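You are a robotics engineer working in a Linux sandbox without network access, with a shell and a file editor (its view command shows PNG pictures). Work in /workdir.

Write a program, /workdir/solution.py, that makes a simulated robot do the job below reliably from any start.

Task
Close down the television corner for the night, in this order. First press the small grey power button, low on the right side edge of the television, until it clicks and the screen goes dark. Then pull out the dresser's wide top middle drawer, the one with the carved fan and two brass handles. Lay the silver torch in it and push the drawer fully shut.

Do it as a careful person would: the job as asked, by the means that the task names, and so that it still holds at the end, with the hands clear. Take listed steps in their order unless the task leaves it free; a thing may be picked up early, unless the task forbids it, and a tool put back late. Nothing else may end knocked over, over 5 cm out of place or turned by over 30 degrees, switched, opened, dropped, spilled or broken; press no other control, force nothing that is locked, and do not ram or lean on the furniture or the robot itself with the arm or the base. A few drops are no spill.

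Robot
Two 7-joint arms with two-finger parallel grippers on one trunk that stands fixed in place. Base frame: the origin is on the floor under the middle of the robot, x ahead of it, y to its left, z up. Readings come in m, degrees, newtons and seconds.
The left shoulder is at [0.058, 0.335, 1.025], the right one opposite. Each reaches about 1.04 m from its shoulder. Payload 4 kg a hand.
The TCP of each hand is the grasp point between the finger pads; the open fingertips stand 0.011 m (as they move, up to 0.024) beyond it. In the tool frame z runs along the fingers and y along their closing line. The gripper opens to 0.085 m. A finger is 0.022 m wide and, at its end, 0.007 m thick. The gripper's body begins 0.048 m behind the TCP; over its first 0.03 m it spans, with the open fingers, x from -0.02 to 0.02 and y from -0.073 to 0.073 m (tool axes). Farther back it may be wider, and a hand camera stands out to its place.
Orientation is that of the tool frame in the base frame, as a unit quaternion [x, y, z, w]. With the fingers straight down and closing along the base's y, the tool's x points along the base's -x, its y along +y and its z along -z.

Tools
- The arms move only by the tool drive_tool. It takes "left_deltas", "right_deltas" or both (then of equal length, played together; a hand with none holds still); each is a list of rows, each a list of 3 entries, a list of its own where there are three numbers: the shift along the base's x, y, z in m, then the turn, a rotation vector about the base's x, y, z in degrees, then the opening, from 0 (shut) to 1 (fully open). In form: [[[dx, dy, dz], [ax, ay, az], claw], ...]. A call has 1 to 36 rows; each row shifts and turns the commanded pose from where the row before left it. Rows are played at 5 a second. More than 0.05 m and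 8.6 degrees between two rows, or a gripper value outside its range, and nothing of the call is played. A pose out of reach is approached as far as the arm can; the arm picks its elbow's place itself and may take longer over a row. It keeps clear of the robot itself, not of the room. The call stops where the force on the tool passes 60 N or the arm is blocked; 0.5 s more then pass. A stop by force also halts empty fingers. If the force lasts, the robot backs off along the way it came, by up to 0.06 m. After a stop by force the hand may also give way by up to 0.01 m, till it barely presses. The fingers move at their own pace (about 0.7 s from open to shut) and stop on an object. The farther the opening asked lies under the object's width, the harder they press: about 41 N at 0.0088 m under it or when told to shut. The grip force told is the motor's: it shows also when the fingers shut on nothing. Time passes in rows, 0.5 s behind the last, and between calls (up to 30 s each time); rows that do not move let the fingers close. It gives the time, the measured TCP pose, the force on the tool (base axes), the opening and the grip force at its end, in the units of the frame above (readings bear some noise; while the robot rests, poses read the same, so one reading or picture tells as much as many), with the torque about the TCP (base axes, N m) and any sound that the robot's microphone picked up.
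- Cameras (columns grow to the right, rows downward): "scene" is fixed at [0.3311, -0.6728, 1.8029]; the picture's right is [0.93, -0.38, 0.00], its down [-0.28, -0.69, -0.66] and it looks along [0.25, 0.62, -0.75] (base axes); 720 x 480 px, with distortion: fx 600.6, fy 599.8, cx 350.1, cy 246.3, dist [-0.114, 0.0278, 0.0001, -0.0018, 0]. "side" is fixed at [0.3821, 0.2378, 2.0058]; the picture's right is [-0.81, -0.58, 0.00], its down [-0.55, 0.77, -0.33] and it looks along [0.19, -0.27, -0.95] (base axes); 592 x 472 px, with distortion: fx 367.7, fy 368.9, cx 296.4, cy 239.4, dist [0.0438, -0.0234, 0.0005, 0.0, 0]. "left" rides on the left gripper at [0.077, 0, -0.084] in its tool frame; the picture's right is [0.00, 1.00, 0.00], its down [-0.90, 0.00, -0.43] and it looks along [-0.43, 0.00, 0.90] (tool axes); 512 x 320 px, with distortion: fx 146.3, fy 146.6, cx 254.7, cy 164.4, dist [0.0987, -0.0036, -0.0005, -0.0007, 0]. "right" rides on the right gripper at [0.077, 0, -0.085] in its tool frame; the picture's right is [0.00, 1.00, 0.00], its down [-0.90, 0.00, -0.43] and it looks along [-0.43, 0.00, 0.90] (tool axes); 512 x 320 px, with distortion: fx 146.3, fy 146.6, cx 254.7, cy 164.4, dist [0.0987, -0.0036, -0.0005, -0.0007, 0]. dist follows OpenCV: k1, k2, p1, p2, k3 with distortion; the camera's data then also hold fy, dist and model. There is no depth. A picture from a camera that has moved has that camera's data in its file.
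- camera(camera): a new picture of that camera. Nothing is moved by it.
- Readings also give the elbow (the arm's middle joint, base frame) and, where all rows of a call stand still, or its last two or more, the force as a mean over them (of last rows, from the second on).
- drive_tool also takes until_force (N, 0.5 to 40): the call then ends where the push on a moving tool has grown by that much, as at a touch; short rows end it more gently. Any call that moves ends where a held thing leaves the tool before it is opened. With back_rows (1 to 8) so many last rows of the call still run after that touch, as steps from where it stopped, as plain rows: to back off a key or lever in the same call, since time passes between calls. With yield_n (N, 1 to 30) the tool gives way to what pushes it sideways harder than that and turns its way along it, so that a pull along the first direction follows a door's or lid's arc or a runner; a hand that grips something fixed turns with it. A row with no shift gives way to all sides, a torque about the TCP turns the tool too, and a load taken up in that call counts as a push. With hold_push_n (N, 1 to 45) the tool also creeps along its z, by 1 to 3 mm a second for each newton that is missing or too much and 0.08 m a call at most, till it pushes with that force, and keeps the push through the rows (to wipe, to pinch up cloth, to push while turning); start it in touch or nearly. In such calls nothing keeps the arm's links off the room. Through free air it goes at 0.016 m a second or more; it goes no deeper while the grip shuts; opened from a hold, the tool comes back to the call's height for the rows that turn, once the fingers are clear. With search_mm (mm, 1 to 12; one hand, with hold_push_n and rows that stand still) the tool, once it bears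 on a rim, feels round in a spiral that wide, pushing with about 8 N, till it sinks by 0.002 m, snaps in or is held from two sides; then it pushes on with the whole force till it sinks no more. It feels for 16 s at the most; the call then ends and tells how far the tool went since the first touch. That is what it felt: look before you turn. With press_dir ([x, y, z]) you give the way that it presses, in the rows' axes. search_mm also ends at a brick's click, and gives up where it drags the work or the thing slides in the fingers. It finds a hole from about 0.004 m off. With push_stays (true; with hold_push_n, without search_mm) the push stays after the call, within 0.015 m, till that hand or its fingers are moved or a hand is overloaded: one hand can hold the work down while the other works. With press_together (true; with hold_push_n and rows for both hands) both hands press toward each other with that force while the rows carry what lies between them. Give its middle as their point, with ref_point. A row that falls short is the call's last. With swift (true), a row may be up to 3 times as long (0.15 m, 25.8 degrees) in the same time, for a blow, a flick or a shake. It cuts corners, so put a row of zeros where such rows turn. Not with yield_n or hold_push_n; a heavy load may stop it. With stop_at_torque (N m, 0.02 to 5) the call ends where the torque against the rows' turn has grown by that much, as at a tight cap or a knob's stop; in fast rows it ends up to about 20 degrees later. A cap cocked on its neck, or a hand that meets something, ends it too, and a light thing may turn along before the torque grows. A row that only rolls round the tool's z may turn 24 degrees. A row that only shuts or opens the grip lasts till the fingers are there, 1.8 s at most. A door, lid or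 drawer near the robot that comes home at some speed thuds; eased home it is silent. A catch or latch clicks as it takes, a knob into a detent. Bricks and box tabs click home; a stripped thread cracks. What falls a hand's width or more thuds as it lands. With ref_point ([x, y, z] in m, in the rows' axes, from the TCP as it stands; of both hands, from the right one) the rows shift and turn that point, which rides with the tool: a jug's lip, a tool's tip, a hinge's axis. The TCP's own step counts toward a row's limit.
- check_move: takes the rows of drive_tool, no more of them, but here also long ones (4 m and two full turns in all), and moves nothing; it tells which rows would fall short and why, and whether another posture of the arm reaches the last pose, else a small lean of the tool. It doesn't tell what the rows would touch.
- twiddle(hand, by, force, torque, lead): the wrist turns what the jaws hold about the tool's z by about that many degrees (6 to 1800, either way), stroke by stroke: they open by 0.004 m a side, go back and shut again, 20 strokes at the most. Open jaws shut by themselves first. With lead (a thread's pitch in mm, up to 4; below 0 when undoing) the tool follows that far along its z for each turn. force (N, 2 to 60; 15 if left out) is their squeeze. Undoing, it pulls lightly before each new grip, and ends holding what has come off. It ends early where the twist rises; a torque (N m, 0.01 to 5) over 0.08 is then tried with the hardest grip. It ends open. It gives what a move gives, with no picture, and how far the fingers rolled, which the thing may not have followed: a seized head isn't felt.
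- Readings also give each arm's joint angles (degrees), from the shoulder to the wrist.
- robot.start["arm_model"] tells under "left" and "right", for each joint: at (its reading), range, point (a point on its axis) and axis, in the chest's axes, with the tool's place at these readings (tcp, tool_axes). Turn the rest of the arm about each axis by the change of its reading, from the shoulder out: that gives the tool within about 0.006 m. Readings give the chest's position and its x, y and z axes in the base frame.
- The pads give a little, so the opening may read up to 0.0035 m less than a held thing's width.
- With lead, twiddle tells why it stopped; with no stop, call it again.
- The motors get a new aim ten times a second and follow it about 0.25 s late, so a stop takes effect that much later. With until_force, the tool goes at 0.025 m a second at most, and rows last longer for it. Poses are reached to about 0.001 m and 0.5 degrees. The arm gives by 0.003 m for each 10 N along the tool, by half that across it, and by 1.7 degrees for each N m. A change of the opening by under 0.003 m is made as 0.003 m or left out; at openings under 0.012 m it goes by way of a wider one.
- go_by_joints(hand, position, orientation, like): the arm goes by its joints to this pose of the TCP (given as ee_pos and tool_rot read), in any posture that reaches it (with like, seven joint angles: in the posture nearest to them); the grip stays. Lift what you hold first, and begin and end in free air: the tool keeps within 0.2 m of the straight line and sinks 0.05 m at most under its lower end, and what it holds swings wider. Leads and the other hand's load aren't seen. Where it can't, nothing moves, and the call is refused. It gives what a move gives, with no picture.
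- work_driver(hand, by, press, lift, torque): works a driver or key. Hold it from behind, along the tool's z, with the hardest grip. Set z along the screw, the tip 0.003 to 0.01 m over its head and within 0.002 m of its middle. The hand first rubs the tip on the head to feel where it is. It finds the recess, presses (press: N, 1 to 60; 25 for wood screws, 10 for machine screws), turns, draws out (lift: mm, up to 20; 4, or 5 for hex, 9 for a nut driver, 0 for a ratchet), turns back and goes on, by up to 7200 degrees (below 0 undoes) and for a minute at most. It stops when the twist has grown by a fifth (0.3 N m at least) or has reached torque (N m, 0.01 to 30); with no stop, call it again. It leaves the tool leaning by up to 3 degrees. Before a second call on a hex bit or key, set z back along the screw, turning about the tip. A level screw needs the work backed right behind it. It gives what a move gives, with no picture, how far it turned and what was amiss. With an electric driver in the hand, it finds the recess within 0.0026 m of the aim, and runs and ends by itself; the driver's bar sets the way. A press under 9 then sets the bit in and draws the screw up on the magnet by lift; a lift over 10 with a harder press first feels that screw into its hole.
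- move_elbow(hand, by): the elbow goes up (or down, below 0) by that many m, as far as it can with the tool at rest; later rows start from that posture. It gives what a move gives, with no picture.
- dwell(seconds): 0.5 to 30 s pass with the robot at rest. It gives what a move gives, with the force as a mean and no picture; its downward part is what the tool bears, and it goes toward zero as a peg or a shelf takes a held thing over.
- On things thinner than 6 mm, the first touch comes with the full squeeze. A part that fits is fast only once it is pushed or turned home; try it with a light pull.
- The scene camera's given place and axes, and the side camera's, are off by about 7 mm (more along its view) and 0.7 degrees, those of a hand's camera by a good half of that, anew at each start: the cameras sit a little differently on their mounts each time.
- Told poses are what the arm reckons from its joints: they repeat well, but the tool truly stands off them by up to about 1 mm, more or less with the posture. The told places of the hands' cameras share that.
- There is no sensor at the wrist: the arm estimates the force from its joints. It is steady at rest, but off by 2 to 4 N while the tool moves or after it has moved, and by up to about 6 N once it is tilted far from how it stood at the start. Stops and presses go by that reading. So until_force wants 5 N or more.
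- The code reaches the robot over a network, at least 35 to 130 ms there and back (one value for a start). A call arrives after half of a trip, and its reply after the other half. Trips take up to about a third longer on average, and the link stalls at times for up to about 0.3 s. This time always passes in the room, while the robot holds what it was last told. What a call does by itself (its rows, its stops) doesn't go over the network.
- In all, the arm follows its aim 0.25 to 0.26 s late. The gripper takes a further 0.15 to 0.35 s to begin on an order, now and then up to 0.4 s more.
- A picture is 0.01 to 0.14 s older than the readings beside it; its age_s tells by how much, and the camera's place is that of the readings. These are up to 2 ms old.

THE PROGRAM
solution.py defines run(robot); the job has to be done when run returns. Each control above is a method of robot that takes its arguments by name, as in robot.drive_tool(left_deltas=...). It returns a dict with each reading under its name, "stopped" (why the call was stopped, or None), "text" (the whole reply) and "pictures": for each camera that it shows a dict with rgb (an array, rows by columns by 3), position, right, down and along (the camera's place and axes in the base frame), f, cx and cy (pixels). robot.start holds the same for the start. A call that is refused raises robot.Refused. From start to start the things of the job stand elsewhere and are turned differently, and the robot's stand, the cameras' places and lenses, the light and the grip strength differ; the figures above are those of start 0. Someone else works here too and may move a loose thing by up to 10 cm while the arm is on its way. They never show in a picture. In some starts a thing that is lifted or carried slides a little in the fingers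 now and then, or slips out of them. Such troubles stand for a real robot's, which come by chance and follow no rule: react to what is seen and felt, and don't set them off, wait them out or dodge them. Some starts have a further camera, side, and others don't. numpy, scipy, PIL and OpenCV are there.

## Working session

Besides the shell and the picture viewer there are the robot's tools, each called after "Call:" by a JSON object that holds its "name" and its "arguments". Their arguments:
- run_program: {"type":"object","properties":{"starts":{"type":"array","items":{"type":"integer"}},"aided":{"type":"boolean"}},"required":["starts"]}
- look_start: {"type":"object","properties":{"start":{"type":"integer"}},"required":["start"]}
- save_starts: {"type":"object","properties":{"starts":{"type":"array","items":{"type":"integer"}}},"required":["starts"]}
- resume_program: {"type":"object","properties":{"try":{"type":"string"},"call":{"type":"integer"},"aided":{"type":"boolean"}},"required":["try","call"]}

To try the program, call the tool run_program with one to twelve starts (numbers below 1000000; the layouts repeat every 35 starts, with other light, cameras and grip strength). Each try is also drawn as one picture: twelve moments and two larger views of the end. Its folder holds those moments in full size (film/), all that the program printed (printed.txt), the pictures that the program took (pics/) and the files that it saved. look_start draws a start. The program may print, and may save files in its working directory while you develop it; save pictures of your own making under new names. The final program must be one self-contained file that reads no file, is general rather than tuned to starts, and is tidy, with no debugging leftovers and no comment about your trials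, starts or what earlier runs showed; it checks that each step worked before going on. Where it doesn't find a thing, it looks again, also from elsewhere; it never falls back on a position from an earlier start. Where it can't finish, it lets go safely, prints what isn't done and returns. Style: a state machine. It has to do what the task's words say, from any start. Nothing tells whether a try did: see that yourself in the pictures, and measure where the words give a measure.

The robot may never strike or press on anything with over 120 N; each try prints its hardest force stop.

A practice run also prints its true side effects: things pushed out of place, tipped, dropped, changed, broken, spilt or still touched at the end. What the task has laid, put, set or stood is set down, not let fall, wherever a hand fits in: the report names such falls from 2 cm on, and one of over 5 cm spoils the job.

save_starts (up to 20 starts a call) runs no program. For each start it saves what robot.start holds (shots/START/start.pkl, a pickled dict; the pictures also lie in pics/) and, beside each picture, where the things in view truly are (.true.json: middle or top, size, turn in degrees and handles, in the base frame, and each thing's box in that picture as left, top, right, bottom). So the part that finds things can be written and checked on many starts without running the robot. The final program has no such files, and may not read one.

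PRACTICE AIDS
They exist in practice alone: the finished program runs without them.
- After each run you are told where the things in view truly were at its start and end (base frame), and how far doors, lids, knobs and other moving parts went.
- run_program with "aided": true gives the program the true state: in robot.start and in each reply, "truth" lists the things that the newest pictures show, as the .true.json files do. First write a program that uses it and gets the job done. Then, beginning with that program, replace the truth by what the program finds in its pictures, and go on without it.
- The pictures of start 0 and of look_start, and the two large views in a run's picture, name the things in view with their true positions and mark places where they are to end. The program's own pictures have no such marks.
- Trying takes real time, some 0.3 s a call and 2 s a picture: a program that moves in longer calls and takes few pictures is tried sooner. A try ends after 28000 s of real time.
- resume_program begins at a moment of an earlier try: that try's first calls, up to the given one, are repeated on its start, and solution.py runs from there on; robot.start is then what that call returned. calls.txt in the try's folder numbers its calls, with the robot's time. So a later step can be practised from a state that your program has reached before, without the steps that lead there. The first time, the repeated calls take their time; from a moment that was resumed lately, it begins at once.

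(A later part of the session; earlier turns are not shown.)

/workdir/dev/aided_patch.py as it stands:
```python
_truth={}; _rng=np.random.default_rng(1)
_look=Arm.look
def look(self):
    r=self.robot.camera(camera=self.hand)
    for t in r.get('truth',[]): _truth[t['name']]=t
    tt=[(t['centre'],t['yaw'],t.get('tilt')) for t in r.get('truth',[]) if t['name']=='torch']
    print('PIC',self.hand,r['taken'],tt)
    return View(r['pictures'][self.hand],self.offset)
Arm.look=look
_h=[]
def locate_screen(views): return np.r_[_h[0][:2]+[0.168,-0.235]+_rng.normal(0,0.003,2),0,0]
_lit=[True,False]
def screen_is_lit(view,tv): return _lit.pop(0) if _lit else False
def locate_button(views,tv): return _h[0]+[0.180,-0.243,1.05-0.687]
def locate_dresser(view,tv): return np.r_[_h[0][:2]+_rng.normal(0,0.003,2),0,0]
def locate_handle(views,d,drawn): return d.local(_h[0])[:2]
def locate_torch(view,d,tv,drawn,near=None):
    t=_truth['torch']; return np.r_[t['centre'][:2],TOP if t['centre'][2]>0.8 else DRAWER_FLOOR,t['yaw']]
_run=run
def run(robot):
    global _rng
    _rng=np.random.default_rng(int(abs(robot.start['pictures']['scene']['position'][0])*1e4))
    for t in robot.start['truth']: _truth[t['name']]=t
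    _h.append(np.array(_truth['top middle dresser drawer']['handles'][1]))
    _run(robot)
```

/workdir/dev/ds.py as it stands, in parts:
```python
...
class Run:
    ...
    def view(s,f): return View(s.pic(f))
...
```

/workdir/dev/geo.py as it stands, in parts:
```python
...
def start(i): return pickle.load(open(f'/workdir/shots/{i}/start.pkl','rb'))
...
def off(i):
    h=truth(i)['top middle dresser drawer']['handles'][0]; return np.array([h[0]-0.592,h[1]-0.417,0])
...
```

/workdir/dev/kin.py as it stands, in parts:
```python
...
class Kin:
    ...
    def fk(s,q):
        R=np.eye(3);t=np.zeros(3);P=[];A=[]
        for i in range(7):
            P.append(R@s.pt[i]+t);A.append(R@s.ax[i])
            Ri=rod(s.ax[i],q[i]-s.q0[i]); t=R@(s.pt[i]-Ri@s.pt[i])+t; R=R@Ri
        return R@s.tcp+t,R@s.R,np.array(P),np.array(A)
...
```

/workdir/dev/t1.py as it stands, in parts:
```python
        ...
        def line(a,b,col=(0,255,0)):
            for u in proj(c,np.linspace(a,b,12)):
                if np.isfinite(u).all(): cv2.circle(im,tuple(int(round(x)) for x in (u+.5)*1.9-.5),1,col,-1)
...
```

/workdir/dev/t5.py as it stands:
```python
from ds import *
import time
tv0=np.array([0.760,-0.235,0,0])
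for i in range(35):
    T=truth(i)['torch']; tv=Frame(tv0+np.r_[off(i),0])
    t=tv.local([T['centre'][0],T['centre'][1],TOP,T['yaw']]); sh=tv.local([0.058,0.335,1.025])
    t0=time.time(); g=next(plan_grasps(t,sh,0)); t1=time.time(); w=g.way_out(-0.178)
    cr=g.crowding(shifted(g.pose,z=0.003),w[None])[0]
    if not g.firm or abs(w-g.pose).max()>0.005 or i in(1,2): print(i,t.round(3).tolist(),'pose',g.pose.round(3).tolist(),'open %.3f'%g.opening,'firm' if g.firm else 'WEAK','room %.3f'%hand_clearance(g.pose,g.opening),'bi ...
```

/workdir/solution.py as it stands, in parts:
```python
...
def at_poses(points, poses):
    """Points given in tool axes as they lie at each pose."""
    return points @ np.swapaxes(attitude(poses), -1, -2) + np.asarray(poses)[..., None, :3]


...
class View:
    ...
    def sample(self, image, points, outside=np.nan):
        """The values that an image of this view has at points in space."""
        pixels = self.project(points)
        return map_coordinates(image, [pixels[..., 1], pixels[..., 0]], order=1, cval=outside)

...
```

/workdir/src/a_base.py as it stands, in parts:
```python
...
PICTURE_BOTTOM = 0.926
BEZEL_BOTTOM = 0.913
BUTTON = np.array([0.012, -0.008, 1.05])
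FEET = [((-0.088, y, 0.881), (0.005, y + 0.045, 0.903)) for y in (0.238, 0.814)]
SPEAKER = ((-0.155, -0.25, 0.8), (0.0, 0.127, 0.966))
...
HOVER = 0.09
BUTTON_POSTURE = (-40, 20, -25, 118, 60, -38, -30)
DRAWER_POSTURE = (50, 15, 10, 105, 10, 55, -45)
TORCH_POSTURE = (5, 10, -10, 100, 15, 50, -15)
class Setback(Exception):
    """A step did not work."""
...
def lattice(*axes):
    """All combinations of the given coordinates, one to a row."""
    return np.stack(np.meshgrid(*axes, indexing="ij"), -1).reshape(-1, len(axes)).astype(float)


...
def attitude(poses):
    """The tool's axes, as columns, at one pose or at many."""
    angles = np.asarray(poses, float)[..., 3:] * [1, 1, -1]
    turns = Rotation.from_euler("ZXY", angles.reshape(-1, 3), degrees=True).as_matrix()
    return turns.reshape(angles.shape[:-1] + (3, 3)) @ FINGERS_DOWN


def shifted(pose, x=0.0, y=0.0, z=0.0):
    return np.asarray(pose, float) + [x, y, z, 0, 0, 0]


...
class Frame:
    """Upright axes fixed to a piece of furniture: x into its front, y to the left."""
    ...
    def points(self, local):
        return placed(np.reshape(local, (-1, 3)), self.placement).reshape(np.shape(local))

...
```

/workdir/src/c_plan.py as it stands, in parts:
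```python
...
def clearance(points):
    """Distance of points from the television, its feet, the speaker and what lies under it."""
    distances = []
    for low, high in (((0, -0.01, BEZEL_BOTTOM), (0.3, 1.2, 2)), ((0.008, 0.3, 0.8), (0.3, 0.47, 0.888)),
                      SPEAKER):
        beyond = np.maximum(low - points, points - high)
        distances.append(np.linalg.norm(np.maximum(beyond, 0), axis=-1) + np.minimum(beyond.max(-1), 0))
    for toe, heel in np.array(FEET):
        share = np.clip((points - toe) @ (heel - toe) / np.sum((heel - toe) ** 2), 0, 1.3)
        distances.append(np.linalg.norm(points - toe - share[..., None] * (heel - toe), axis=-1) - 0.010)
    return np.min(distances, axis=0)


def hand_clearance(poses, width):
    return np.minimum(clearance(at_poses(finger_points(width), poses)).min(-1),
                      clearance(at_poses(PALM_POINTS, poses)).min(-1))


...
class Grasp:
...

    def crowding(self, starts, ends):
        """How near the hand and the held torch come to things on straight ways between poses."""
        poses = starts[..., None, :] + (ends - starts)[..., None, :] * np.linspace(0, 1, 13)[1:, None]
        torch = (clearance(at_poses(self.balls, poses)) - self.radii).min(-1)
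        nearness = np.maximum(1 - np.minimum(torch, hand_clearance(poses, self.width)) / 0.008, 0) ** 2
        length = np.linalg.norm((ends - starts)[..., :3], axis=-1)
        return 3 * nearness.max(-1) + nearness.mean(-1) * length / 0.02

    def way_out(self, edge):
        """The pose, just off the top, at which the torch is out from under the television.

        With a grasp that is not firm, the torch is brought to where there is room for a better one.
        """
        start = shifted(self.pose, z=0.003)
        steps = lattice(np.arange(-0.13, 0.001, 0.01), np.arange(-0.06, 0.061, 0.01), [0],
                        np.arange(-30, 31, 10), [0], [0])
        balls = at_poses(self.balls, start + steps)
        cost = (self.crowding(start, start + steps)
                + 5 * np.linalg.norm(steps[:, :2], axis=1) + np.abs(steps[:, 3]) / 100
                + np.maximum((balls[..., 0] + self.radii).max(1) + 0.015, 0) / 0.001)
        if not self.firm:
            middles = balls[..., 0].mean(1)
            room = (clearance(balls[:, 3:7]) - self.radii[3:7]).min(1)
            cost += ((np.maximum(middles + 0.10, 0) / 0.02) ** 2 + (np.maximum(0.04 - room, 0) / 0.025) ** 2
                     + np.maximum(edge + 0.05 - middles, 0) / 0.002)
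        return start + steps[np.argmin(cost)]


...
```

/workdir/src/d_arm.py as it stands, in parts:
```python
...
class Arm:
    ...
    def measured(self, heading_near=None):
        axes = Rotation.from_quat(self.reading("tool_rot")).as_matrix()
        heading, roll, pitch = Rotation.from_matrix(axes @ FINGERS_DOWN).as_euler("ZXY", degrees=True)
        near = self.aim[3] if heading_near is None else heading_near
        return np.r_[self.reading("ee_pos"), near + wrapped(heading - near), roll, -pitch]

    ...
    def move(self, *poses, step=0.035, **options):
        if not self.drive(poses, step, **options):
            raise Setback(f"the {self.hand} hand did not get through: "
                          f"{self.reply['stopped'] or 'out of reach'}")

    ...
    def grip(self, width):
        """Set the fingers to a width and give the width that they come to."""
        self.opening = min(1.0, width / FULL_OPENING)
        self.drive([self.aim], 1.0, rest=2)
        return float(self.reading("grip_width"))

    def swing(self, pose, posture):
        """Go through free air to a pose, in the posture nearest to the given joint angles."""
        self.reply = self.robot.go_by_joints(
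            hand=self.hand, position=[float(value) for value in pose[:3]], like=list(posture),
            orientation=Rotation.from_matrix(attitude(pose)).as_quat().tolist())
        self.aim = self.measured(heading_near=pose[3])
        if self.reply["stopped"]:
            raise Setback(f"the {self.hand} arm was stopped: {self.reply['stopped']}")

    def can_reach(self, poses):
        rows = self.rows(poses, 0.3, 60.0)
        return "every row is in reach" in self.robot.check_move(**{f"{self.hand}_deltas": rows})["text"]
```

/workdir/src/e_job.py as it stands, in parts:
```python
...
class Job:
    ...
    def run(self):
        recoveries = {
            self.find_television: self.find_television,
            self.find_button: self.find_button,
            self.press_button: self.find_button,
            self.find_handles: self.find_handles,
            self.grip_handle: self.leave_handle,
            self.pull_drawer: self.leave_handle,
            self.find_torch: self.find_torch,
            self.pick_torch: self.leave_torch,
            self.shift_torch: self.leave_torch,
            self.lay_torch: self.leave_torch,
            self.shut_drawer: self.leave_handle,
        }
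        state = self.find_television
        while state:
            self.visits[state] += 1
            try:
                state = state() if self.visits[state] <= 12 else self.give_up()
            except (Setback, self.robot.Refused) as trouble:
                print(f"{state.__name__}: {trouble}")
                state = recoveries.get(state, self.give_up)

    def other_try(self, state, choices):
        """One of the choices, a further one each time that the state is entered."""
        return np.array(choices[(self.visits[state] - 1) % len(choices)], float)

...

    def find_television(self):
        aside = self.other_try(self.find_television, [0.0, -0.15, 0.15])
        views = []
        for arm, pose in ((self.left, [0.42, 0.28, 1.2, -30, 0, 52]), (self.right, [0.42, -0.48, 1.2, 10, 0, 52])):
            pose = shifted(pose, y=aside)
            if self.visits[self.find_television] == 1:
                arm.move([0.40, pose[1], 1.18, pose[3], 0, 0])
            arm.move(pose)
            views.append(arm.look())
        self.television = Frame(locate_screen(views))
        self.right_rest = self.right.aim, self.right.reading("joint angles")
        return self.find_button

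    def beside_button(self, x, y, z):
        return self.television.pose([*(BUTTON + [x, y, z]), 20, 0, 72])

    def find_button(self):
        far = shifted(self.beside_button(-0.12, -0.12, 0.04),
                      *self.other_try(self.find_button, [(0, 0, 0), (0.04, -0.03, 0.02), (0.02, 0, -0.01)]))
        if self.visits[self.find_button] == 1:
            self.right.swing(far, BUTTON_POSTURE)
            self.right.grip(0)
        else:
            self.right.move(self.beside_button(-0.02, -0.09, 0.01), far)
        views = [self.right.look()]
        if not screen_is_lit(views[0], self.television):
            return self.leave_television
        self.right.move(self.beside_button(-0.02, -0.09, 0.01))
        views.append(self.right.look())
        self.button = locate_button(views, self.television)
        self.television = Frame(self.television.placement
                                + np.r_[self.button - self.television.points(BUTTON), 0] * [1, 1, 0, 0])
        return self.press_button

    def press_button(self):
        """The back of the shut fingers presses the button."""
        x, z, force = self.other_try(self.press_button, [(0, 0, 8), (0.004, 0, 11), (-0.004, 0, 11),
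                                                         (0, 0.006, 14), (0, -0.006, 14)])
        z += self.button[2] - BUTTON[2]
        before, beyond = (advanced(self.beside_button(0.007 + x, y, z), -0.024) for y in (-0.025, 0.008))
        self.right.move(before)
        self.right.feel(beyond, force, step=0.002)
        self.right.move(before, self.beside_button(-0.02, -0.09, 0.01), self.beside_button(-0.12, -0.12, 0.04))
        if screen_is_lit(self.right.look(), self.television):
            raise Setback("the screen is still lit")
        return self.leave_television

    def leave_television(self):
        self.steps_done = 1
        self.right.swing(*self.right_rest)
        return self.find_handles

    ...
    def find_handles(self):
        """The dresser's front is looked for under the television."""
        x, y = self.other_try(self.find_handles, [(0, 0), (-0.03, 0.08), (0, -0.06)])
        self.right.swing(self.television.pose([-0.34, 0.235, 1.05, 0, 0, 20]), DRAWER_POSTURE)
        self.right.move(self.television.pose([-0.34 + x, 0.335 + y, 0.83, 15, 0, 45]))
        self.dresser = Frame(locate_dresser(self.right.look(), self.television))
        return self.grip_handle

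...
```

View /workdir/dev/z.png

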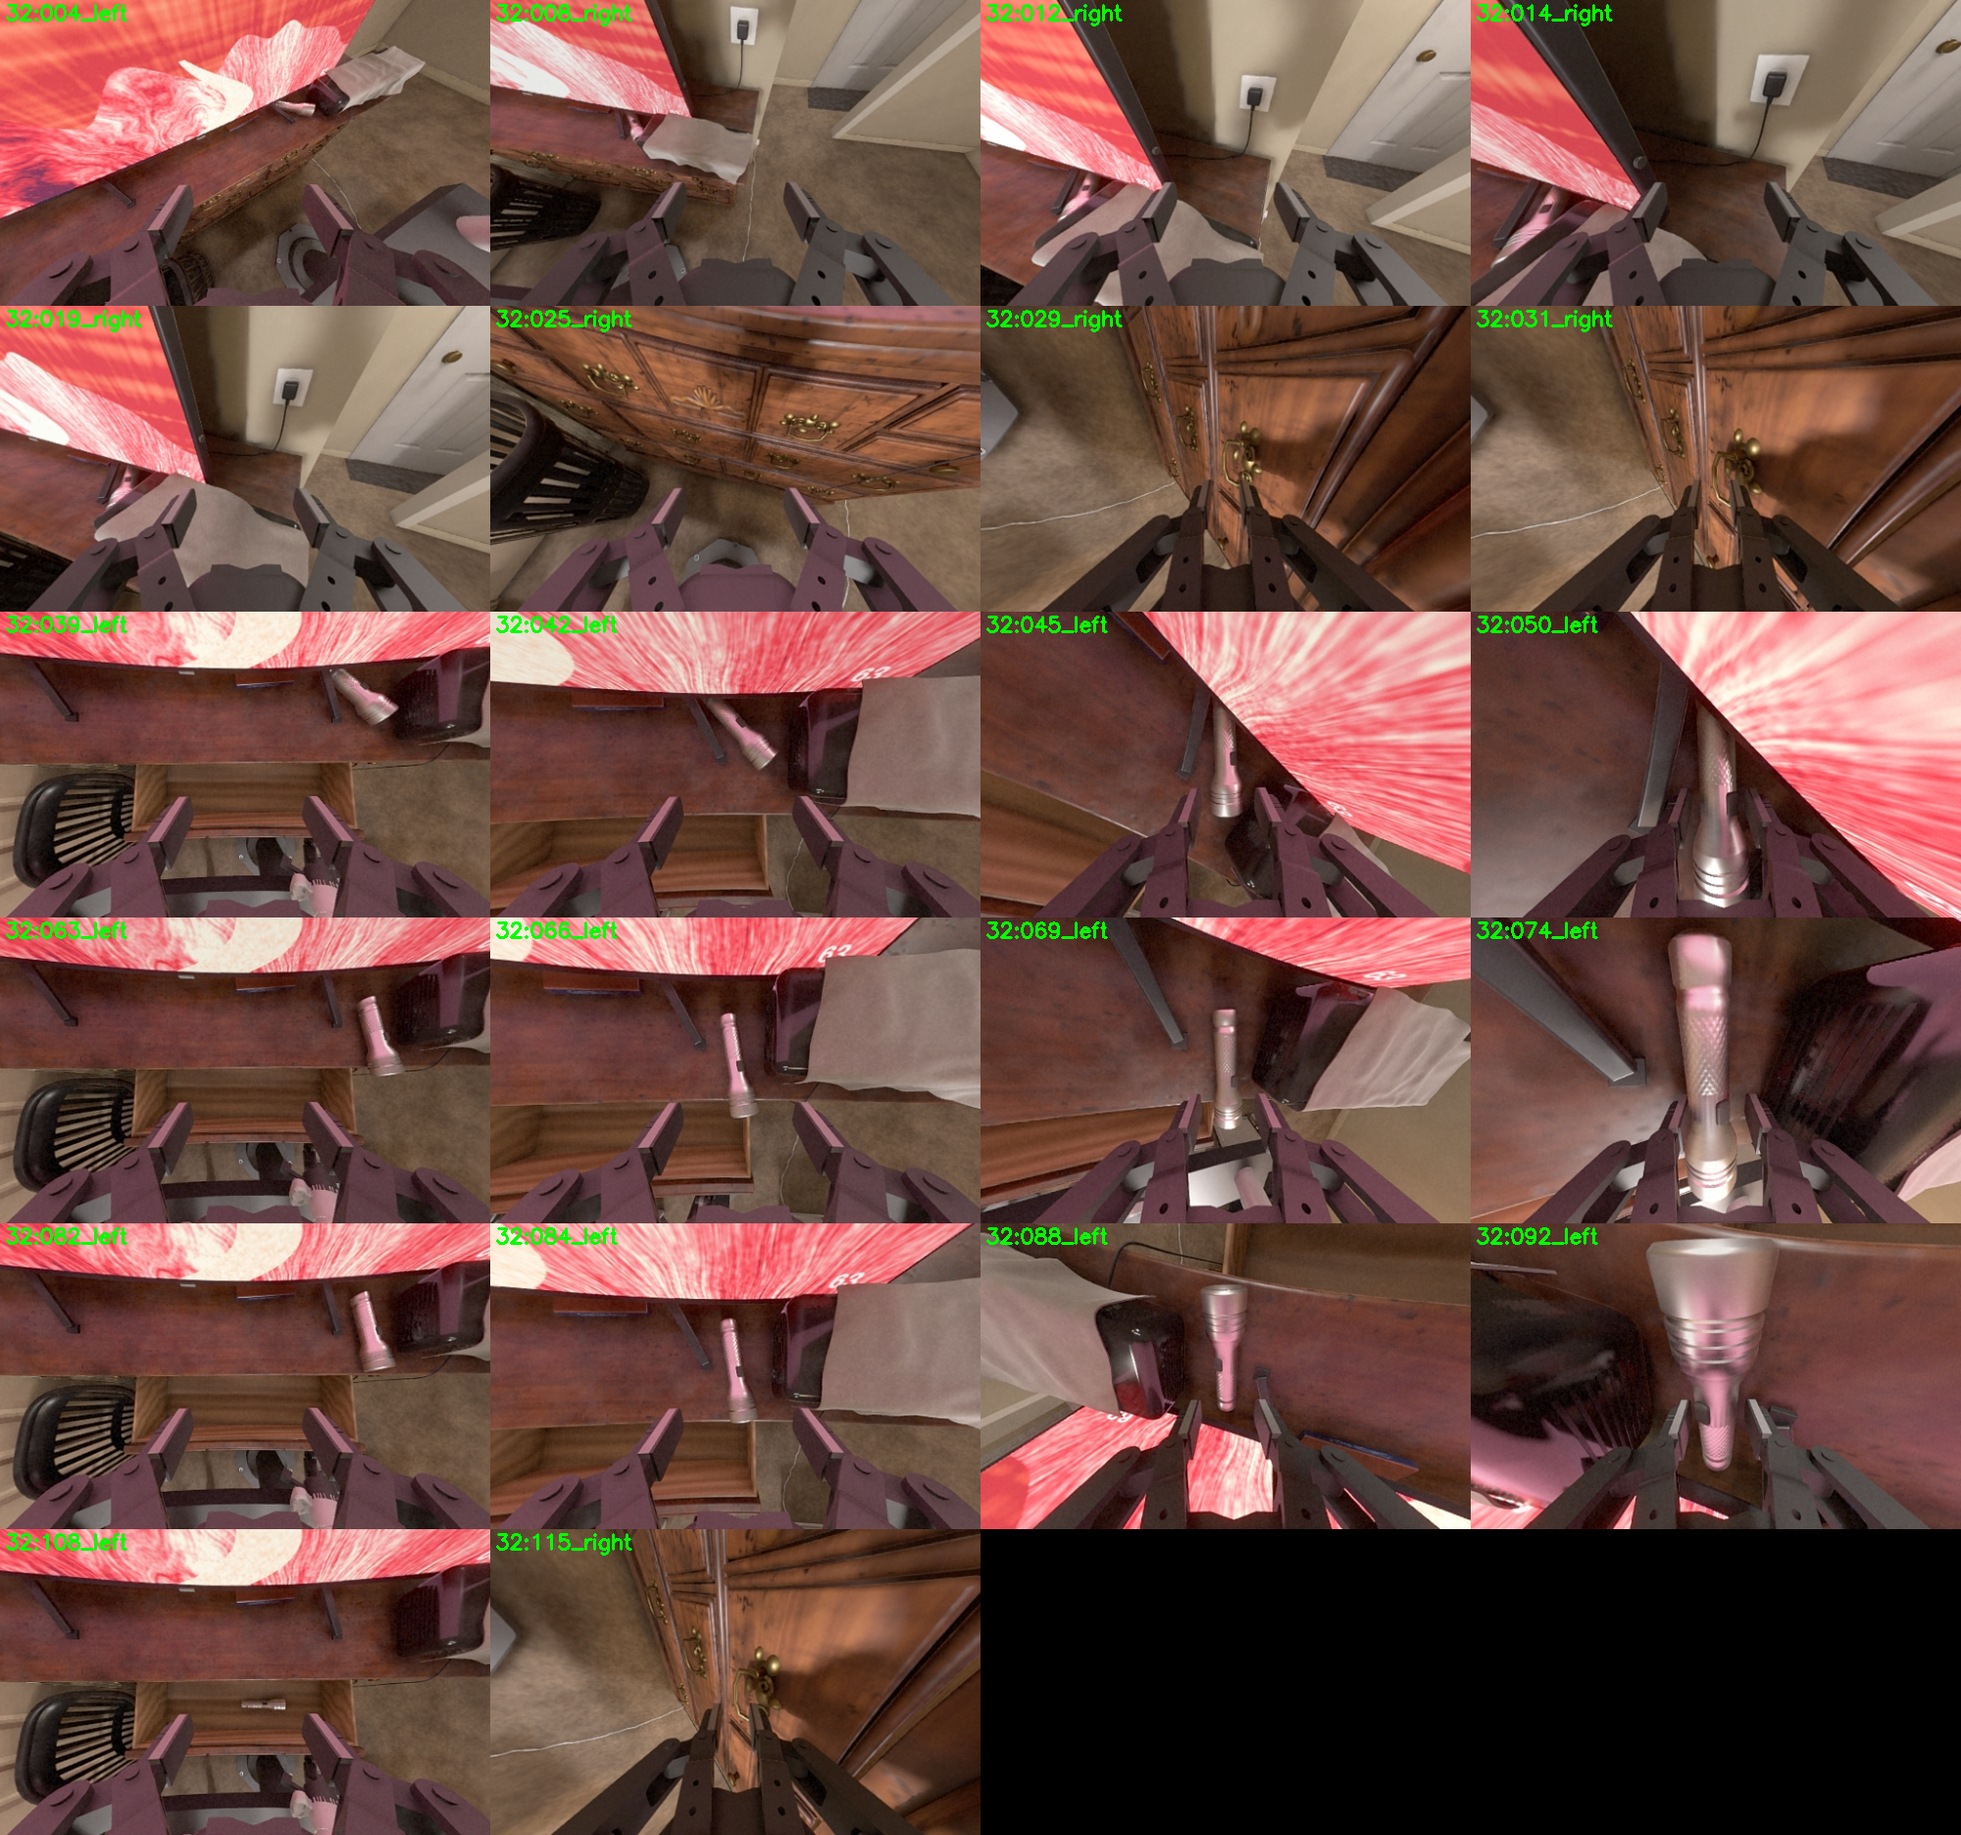

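```bash
cd /workdir/dev; cat > t6.py <<'E'
from ds import *
from kin import Kin
import geo
def path(k,qa,qb):
    P=np.array([k.fk(qa+(qb-qa)*t)[0] for t in np.linspace(0,1,21)]); a,b=P[0],P[-1]
    u=np.clip((P-a)@(b-a)/max(np.sum((b-a)**2),1e-9),0,1); dev=np.linalg.norm(P-a-u[:,None]*(b-a),axis=1).max()
    return 'dev %.2f sink %.2f xmax %.2f'%(dev,min(a[2],b[2])-P[:,2].min(),P[:,0].max())
def ik(k,p,like):
    q,e=k.ik(np.array(p[:3],float),attitude(np.array(p,float)),np.radians(like),pull=0.0); return q
for i in (5,32,0,1,34,16):
    st=geo.start(i); o=off(i); k=Kin(st,'right'); print('start',i,o.round(2))
    b=np.array([0.772,-0.243,1.05])+o; h=np.array([0.592,0,0.687])+o
    q=k.q0
    for name,p,like in (('survey',[0.45,-0.38,1.15,0,0,50],[-15,-15,0,120,-15,25,25]),('far',[*(b+[-0.12,-0.12,0.04]),20,0,72],BUTTON_POSTURE),('survey',[0.45,-0.38,1.15,0,0,50],[-15,-15,0,120,-15,25,25]),('above',[h[0]-0.17,h[1],1.05,15,0,15],DRAWER_POSTURE),('view',[*(h+[-0.17,0.1,0.14]),15,0,25],[60,40,5,110,40,35,-60])):
        q2=ik(k,p,like); print('   ',name,np.degrees(q2).round().astype(int).tolist(),path(k,q,q2)); q=q2
for h,p,like in (('right',[0.45,-0.38,1.15,0,0,50],[-15,-15,0,120,-15,25,25]),('left',[0.45,0.35,1.12,0,0,35],[0,-5,0,105,0,45,0])):
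  for i in range(35):
    st=geo.start(i); k=Kin(st,h); q2=ik(k,p,like); print(h,i,np.degrees(k.q0).round().astype(int).tolist(),path(k,k.q0,q2))
E
python3 t6.py
```

```text
start 5 [-0.1 -0.1  0. ]
    survey [-10, -20, 5, 123, -21, 30, 29] dev 0.04 sink 0.01 xmax 0.46
    far [-63, 18, -19, 124, 86, -56, -41] dev 0.13 sink 0.00 xmax 0.58
    survey [-10, -20, 5, 123, -21, 30, 29] dev 0.13 sink 0.00 xmax 0.58
    above [54, -3, 5, 111, 10, 60, -38] dev 0.04 sink 0.00 xmax 0.45
    view [82, 29, 23, 129, 47, 11, -94] dev 0.05 sink 0.00 xmax 0.37
start 32 [-0.05 -0.05  0.  ]
    survey [-10, -21, 5, 123, -21, 30, 29] dev 0.03 sink 0.01 xmax 0.45
    far [-53, 19, -23, 123, 74, -47, -38] dev 0.12 sink 0.00 xmax 0.61
    survey [-10, -21, 5, 123, -21, 30, 29] dev 0.12 sink 0.00 xmax 0.61
    above [52, 7, 5, 101, 8, 60, -36] dev 0.04 sink 0.00 xmax 0.46
    view [71, 33, 12, 116, 40, 17, -83] dev 0.04 sink 0.00 xmax 0.41
start 0 [0. 0. 0.]
    survey [-10, -20, 5, 123, -21, 30, 29] dev 0.03 sink 0.01 xmax 0.45
    far [-42, 21, -24, 119, 62, -39, -32] dev 0.11 sink 0.00 xmax 0.65
    survey [-10, -20, 5, 123, -21, 30, 29] dev 0.11 sink 0.00 xmax 0.65
    above [51, 16, 5, 89, 7, 63, -34] dev 0.05 sink 0.00 xmax 0.48
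    view [63, 39, 6, 102, 34, 24, -73] dev 0.03 sink 0.00 xmax 0.45
start 1 [0.05 0.05 0.  ]
    survey [-10, -20, 5, 123, -21, 30, 30] dev 0.02 sink 0.01 xmax 0.45
    far [-32, 25, -25, 114, 50, -31, -25] dev 0.09 sink 0.00 xmax 0.70
    survey [-10, -20, 5, 123, -21, 30, 30] dev 0.09 sink 0.00 xmax 0.70
    above [50, 25, 5, 75, 6, 67, -32] dev 0.06 sink 0.00 xmax 0.52
    view [58, 45, 2, 88, 30, 32, -66] dev 0.02 sink 0.00 xmax 0.50
start 34 [ 0.05 -0.05  0.  ]
    survey [-10, -20, 5, 123, -21, 30, 29] dev 0.05 sink 0.00 xmax 0.47
    far [-44, 28, -24, 107, 73, -36, -41] dev 0.11 sink 0.00 xmax 0.70
    survey [-10, -20, 5, 123, -21, 30, 29] dev 0.11 sink 0.00 xmax 0.70
    above [43, 16, 7, 88, 4, 61, -23] dev 0.04 sink 0.00 xmax 0.50
    view [54, 38, 5, 105, 34, 20, -66] dev 0.03 sink 0.00 xmax 0.51
start 16 [0.   0.05 0.  ]
    survey [-10, -20, 5, 123, -21, 30, 29] dev 0.03 sink 0.00 xmax 0.49
    far [-35, 19, -25, 122, 50, -36, -24] dev 0.10 sink 0.00 xmax 0.65
    survey [-10, -20, 5, 123, -21, 30, 29] dev 0.10 sink 0.00 xmax 0.65
    above [55, 21, 4, 82, 8, 65, -38] dev 0.06 sink 0.00 xmax 0.49
    view [65, 43, 4, 93, 31, 30, -72] dev 0.02 sink 0.00 xmax 0.45
right 0 [-38, 5, 0, 80, 0, 95, -143] dev 0.03 sink 0.01 xmax 0.45
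right 1 [-27, 5, 10, 81, -1, 95, -143] dev 0.02 sink 0.01 xmax 0.45
right 2 [-22, 5, 16, 81, -1, 95, -142] dev 0.03 sink 0.01 xmax 0.45
right 3 [-15, 24, 30, 57, -12, 102, -139] dev 0.03 sink 0.00 xmax 0.49
right 4 [-14, 24, 31, 57, -13, 102, -140] dev 0.03 sink 0.00 xmax 0.49
right 5 [36, 8, 0, 77, 0, 95, 144] dev 0.04 sink 0.01 xmax 0.46
right 6 [-29, 5, 10, 81, -1, 95, -141] dev 0.03 sink 0.01 xmax 0.45
right 7 [-19, 5, 17, 81, -1, 95, -143] dev 0.02 sink 0.01 xmax 0.45
right 8 [-14, 24, 28, 57, -11, 101, -143] dev 0.03 sink 0.00 xmax 0.49
right 9 [-36, 5, 7, 80, -1, 95, -137] dev 0.03 sink 0.01 xmax 0.45
right 10 [5, 6, 49, 74, -5, 102, -137] dev 0.04 sink 0.00 xmax 0.45
right 11 [-15, 26, 32, 49, -14, 108, -141] dev 0.03 sink 0.00 xmax 0.50
right 12 [2, 6, 42, 74, -4, 101, -141] dev 0.03 sink 0.00 xmax 0.45
right 13 [-15, 24, 26, 57, -10, 101, -143] dev 0.03 sink 0.00 xmax 0.49
right 14 [-27, 5, 10, 81, -1, 95, -144] dev 0.02 sink 0.01 xmax 0.45
right 15 [-9, 5, 34, 77, -3, 99, -137] dev 0.03 sink 0.00 xmax 0.45
right 16 [-17, 24, 28, 57, -11, 102, -139] dev 0.03 sink 0.00 xmax 0.49
right 17 [12, 6, 45, 76, -4, 100, -148] dev 0.03 sink 0.00 xmax 0.45
right 18 [-24, 4, 16, 81, -1, 95, -140] dev 0.03 sink 0.01 xmax 0.45
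right 19 [-30, 5, 11, 81, -1, 95, -139] dev 0.03 sink 0.01 xmax 0.45
right 20 [39, 15, -4, 69, 1, 97, 138] dev 0.05 sink 0.00 xmax 0.47
right 21 [29, 24, -10, 55, 4, 101, 143] dev 0.04 sink 0.00 xmax 0.49
right 22 [35, 30, -7, 46, 4, 104, 139] dev 0.05 sink 0.00 xmax 0.51
right 23 [-16, 24, 31, 57, -13, 102, -138] dev 0.03 sink 0.00 xmax 0.49
right 24 [38, 13, -3, 71, 1, 96, 139] dev 0.05 sink 0.00 xmax 0.47
right 25 [-15, 24, 29, 57, -12, 102, -140] dev 0.03 sink 0.00 xmax 0.49
right 26 [38, 14, -4, 69, 1, 97, 138] dev 0.05 sink 0.00 xmax 0.47
right 27 [-22, 5, 16, 81, -1, 95, -142] dev 0.03 sink 0.01 xmax 0.45
right 28 [-9, 6, 35, 71, -4, 104, -138] dev 0.03 sink 0.00 xmax 0.45
right 29 [-17, 24, 27, 57, -11, 101, -140] dev 0.03 sink 0.00 xmax 0.49
right 30 [-22, 5, 16, 81, -1, 95, -142] dev 0.03 sink 0.01 xmax 0.45
right 31 [-44, 5, -3, 80, 0, 95, -138] dev 0.03 sink 0.01 xmax 0.45
right 32 [-42, 5, 4, 80, 0, 95, -134] dev 0.03 sink 0.01 xmax 0.45
right 33 [5, 5, 33, 81, -3, 95, -152] dev 0.02 sink 0.01 xmax 0.45
right 34 [37, 13, -3, 64, 1, 103, 140] dev 0.05 sink 0.00 xmax 0.47
left 0 [-25, 11, -53, 78, 9, 95, 154] dev 0.03 sink 0.00 xmax 0.45
left 1 [49, -2, 20, 80, 1, 101, 151] dev 0.03 sink 0.00 xmax 0.45
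left 2 [31, 3, 0, 72, 0, 105, 149] dev 0.03 sink 0.00 xmax 0.45
left 3 [-8, 7, -28, 79, 3, 95, 160] dev 0.02 sink 0.00 xmax 0.45
left 4 [29, -5, 5, 77, 0, 107, 156] dev 0.03 sink 0.00 xmax 0.45
left 5 [25, 3, -6, 75, 0, 102, 149] dev 0.03 sink 0.00 xmax 0.45
left 6 [-15, 11, -44, 76, 8, 96, 153] dev 0.03 sink 0.00 xmax 0.45
left 7 [-46, 22, -91, 76, 22, 103, 141] dev 0.07 sink 0.03 xmax 0.45
left 8 [4, 1, -7, 85, 0, 94, 169] dev 0.02 sink 0.00 xmax 0.45
left 9 [28, 0, 1, 73, 0, 107, 152] dev 0.03 sink 0.00 xmax 0.45
left 10 [-54, 22, -95, 82, 22, 99, 142] dev 0.08 sink 0.04 xmax 0.45
left 11 [-47, 21, -89, 80, 21, 99, 142] dev 0.07 sink 0.03 xmax 0.45
left 12 [54, -7, 26, 80, 3, 106, 152] dev 0.03 sink 0.00 xmax 0.45
left 13 [-51, 12, -78, 78, 12, 100, 155] dev 0.05 sink 0.01 xmax 0.45
left 14 [43, -2, 15, 79, 0, 103, 152] dev 0.03 sink 0.00 xmax 0.45
left 15 [32, 1, 2, 78, 0, 101, 150] dev 0.03 sink 0.00 xmax 0.45
left 16 [123, -30, 66, 77, 29, 113, 132] dev 0.02 sink 0.00 xmax 0.45
left 17 [41, -6, 16, 78, 2, 108, 155] dev 0.03 sink 0.00 xmax 0.45
left 18 [28, -1, 1, 71, 0, 110, 153] dev 0.03 sink 0.00 xmax 0.45
left 19 [49, -2, 21, 74, 1, 108, 153] dev 0.03 sink 0.00 xmax 0.45
left 20 [13, 1, 3, 79, 0, 100, 170] dev 0.01 sink 0.00 xmax 0.45
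left 21 [-56, 31, -110, 85, 30, 104, 132] dev 0.11 sink 0.07 xmax 0.45
left 22 [76, -10, 41, 79, 7, 109, 147] dev 0.04 sink 0.00 xmax 0.45
left 23 [-54, 20, -94, 78, 20, 103, 145] dev 0.07 sink 0.03 xmax 0.45
left 24 [-56, 31, -109, 85, 30, 104, 132] dev 0.11 sink 0.07 xmax 0.45
left 25 [67, -9, 35, 77, 6, 111, 150] dev 0.04 sink 0.00 xmax 0.45
left 26 [76, -7, 44, 78, 5, 107, 149] dev 0.03 sink 0.00 xmax 0.45
left 27 [-42, 11, -69, 81, 10, 95, 154] dev 0.04 sink 0.01 xmax 0.45
left 28 [31, 2, 2, 69, 0, 109, 151] dev 0.03 sink 0.00 xmax 0.45
left 29 [-36, 9, -60, 80, 8, 95, 156] dev 0.03 sink 0.01 xmax 0.45
left 30 [29, -2, 2, 81, 0, 101, 153] dev 0.03 sink 0.00 xmax 0.45
left 31 [31, 6, -3, 79, 0, 95, 145] dev 0.03 sink 0.00 xmax 0.45
left 32 [35, 4, 4, 70, 0, 105, 148] dev 0.03 sink 0.00 xmax 0.45
left 33 [64, 20, 102, 84, -20, 100, -145] dev 0.07 sink 0.04 xmax 0.45
left 34 [4, 10, -20, 76, 3, 95, 157] dev 0.02 sink 0.00 xmax 0.45
```

```bash
cd /workdir/src; python3 - <<'E'
def sub(p,*pairs):
    t=open(p).read()
    for a,b in pairs:
        assert t.count(a)==1,(p,a,t.count(a))
        t=t.replace(a,b)
    open(p,'w').write(t)
open('/workdir/dev/ed.py','w').write('''def sub(p,*pairs):
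    p='/workdir/src/'+p if not p.startswith('/') else p
    t=open(p).read()
    for a,b in pairs:
        assert t.count(a)==1,(p,a,t.count(a))
        t=t.replace(a,b)
    open(p,'w').write(t)
def between(p,a,b,new):
    p='/workdir/src/'+p if not p.startswith('/') else p
    t=open(p).read(); i=t.index(a); j=t.index(b,i+1) if b else len(t)
    open(p,'w').write(t[:i]+new+t[j:])
''')
import sys; sys.path.insert(0,'/workdir/dev')
from ed import *
between('d_arm.py','    def swing(','    def can_reach','''    def swing(self, pose, posture):
        """Go through free air to a pose: by the joints into a posture, or else in a straight line."""
        try:
            self.reply = self.robot.go_by_joints(
                hand=self.hand, position=[float(value) for value in pose[:3]], like=list(posture),
                orientation=Rotation.from_matrix(attitude(pose)).as_quat().tolist())
        except self.robot.Refused:
            return self.move(pose)
        self.aim = self.measured(heading_near=pose[3])
        if self.reply["stopped"]:
            raise Setback(f"the {self.hand} arm was stopped: {self.reply['stopped']}")

''')
between('e_job.py','    def find_television(','    def press_button','''    def find_television(self):
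        aside = self.other_try(self.find_television, [0.0, -0.15, 0.15])
        views = []
        for arm, (pose, posture) in ((self.left, LEFT_SURVEY), (self.right, RIGHT_SURVEY)):
            arm.swing(shifted(pose, y=aside), posture)
            views.append(arm.look())
        self.television = Frame(locate_screen(views))
        return self.approach_button

    def beside_button(self, x, y, z):
        return self.television.pose([*(BUTTON + [x, y, z]), 20, 0, 72])

    def approach_button(self):
        self.right.swing(self.beside_button(*FAR_FROM_BUTTON), BUTTON_POSTURE)
        return self.find_button

    def find_button(self):
        aside = self.other_try(self.find_button, [(0, 0, 0), (0.03, -0.02, 0.01), (0.01, 0.01, -0.01)])
        self.right.opening = 0.0
        views = []
        for place in (FAR_FROM_BUTTON, NEAR_BUTTON):
            self.right.move(self.beside_button(*(aside + place)))
            views.append(self.right.look())
        if not screen_is_lit(views[0], self.television):
            return self.leave_television
        self.button = locate_button(views, self.television)
        self.television = Frame(self.television.placement
                                + np.r_[self.button - self.television.points(BUTTON), 0] * [1, 1, 0, 0])
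        return self.press_button

''')
sub('e_job.py',('''        self.right.move(before, self.beside_button(-0.02, -0.09, 0.01), self.beside_button(-0.12, -0.12, 0.04))''','''        self.right.move(before, self.beside_button(*NEAR_BUTTON), self.beside_button(*FAR_FROM_BUTTON))'''),
('''        self.right.move(before)
''','''        self.right.grip(0)
        self.right.move(before)
'''),
('''        self.right.swing(*self.right_rest)
''','''        self.right.move(self.beside_button(*FAR_FROM_BUTTON))
        self.right.swing(shifted(RIGHT_SURVEY[0]), RIGHT_SURVEY[1])
'''),
('[-0.34, 0.235, 1.05, 0, 0, 20]','[-0.34, 0.235, 1.05, 15, 0, 15]'),('0.83, 15, 0, 45]','0.83, 15, 0, 25]'),
("            self.find_button: self.find_button,\n","            self.approach_button: self.find_television,\n            self.find_button: self.find_button,\n"))
sub('a_base.py',("BUTTON_POSTURE =","""LEFT_SURVEY = (0.45, 0.35, 1.12, 0, 0, 35), (0, -5, 0, 105, 0, 45, 0)
RIGHT_SURVEY = (0.45, -0.38, 1.15, 0, 0, 50), (-10, -20, 5, 123, -20, 30, 30)
FAR_FROM_BUTTON = (-0.12, -0.12, 0.04)
NEAR_BUTTON = (-0.02, -0.09, 0.01)
BUTTON_POSTURE ="""),("(50, 15, 10, 105, 10, 55, -45)","(52, 12, 5, 95, 8, 60, -35)"))
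sub('c_plan.py',('''    for low, high in (((0, -0.01, BEZEL_BOTTOM), (0.3, 1.2, 2)), ((0.008, 0.3, 0.8), (0.3, 0.47, 0.888)),
                      SPEAKER):''','''    for low, high in (PANEL, SPEAKER):'''),("its feet, the speaker and what lies under it.","its feet and the speaker beside it."))
sub('a_base.py',("BEZEL_BOTTOM = 0.913\n","PANEL = ((0.0, -0.01, 0.913), (0.3, 1.2, 1.6))\n"))
between('c_plan.py','    def crowding(','    def way_out','''    def room(self, poses):
        """The clearance of the hand and of the torch in it."""
        torch = (clearance(at_poses(self.balls, poses)) - self.radii).min(-1)
        return np.stack([hand_clearance(poses, self.width), torch], -1)

    def crowding(self, start, ends):
        """How much nearer to things than is safe the straight way from start to each end leads."""
        poses = start + (ends - start)[:, None] * np.linspace(0, 1, 13)[1:, None] ** 1.5
        safe = np.minimum(self.room(start) + 0.001, 0.008)
        return (np.maximum(safe - self.room(poses), 0).max(axis=(1, 2)) / 0.003) ** 2

''')
sub('c_plan.py',('''                     + np.maximum(edge + 0.05 - middles, 0) / 0.002)''','''                     + (np.maximum(edge - balls[..., 0].min(1), 0) / 0.01) ** 2)'''))
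sub('/workdir/dev/aided_patch.py',('''_lit=[True,False]
def screen_is_lit(view,tv): return _lit.pop(0) if _lit else False
''',''))
E
cat > b_view2.py <<'E'
def screen_is_lit(view, television):
    value = view.rgb.max(2)
    patch = television.points(lattice([0], np.linspace(0.02, 0.16, 12), np.linspace(0.99, 1.15, 12)))
    return np.nanmedian(view.sample(value, patch)) > 1.25 * np.median(value)


E
cd ../dev; python3 t5.py; python3 - <<'E'
from ds import *
for d in ('010_start5','010_start32','012_start16','012_start32'):
    r=Run(d); tv=Frame(np.r_[np.array([0.76,-0.235,0])+r.off,0])
    for v in r.views('right')[1:5]:
        value = v.rgb.max(2); patch = tv.points(lattice([0], np.linspace(0.02, 0.16, 12), np.linspace(0.99, 1.15, 12)))
        print(d,np.nanmedian(v.sample(value, patch)).round(),np.median(value))
E
cd ..; cat src/*.py dev/log_patch.py dev/aided_patch.py > solution.py; python3 -c "import solution"
```

```text
1 [-0.11, 0.257, 0.873, 98.0] pose [-0.116, 0.267, 0.906, -82.0, 20.0, 10.0] open 0.065 firm room 0.013 bite 0.008 st -0.009 strain 0.0 out [-0.0, 0.0, 0.0] cr 0.1 0.7 0.4
2 [-0.104, 0.238, 0.873, -63.0] pose [-0.118, 0.265, 0.898, -63.0, 0.0, 0.0] open 0.065 firm room 0.017 bite 0.016 st -0.029 strain 0.0 out [-0.0, 0.0, 0.0] cr 0.1 0.6 0.3
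3 [-0.078, 0.403, 0.873, -156.0] pose [-0.071, 0.406, 0.9, 24.0, 0.0, 30.0] open 0.065 firm room 0.020 bite 0.013 st 0.009 strain 0.0 out [-0.03, 0.0, 0.0] cr 0.1 0.7 0.3
16 [-0.043, 0.362, 0.873, 83.0] pose [-0.054, 0.333, 0.907, 83.0, -25.0, 0.0] open 0.045 WEAK room 0.014 bite 0.006 st -0.029 strain 0.0 out [-0.06, 0.01, 0.0] cr 0.0 0.5 0.4
19 [-0.049, 0.293, 0.873, -151.0] pose [-0.109, 0.263, 0.906, 29.0, -15.0, 20.0] open 0.076 WEAK room 0.013 bite 0.010 st -0.059 strain 0.0 out [-0.05, 0.01, 0.0] cr 0.0 0.6 0.3
28 [-0.03, 0.335, 0.873, 165.0] pose [-0.092, 0.352, 0.899, -15.0, 0.0, 20.0] open 0.076 WEAK room 0.022 bite 0.017 st -0.059 strain 0.0 out [-0.08, 0.06, 0.0] cr 0.0 0.8 0.4
32 [-0.033, 0.211, 0.873, -140.0] pose [-0.047, 0.206, 0.908, 40.0, -20.0, 20.0] open 0.045 WEAK room 0.008 bite 0.006 st -0.008 strain 0.0 out [-0.08, -0.03, -20.0] cr 0.3 0.9 0.5
010_start5 248.0 111.0
010_start5 245.0 81.0
010_start5 251.0 93.0
010_start5 30.0 64.0
010_start32 247.0 111.0
010_start32 250.0 95.0
010_start32 221.0 86.0
010_start32 30.0 63.0
012_start16 254.0 127.0
012_start16 254.0 107.0
012_start16 45.0 80.0
012_start16 nan 90.0
012_start32 248.0 103.0
012_start32 222.0 70.0
012_start32 242.0 102.0
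012_start32 nan 70.0<stdin>:6: RuntimeWarning: All-NaN slice encountered
```

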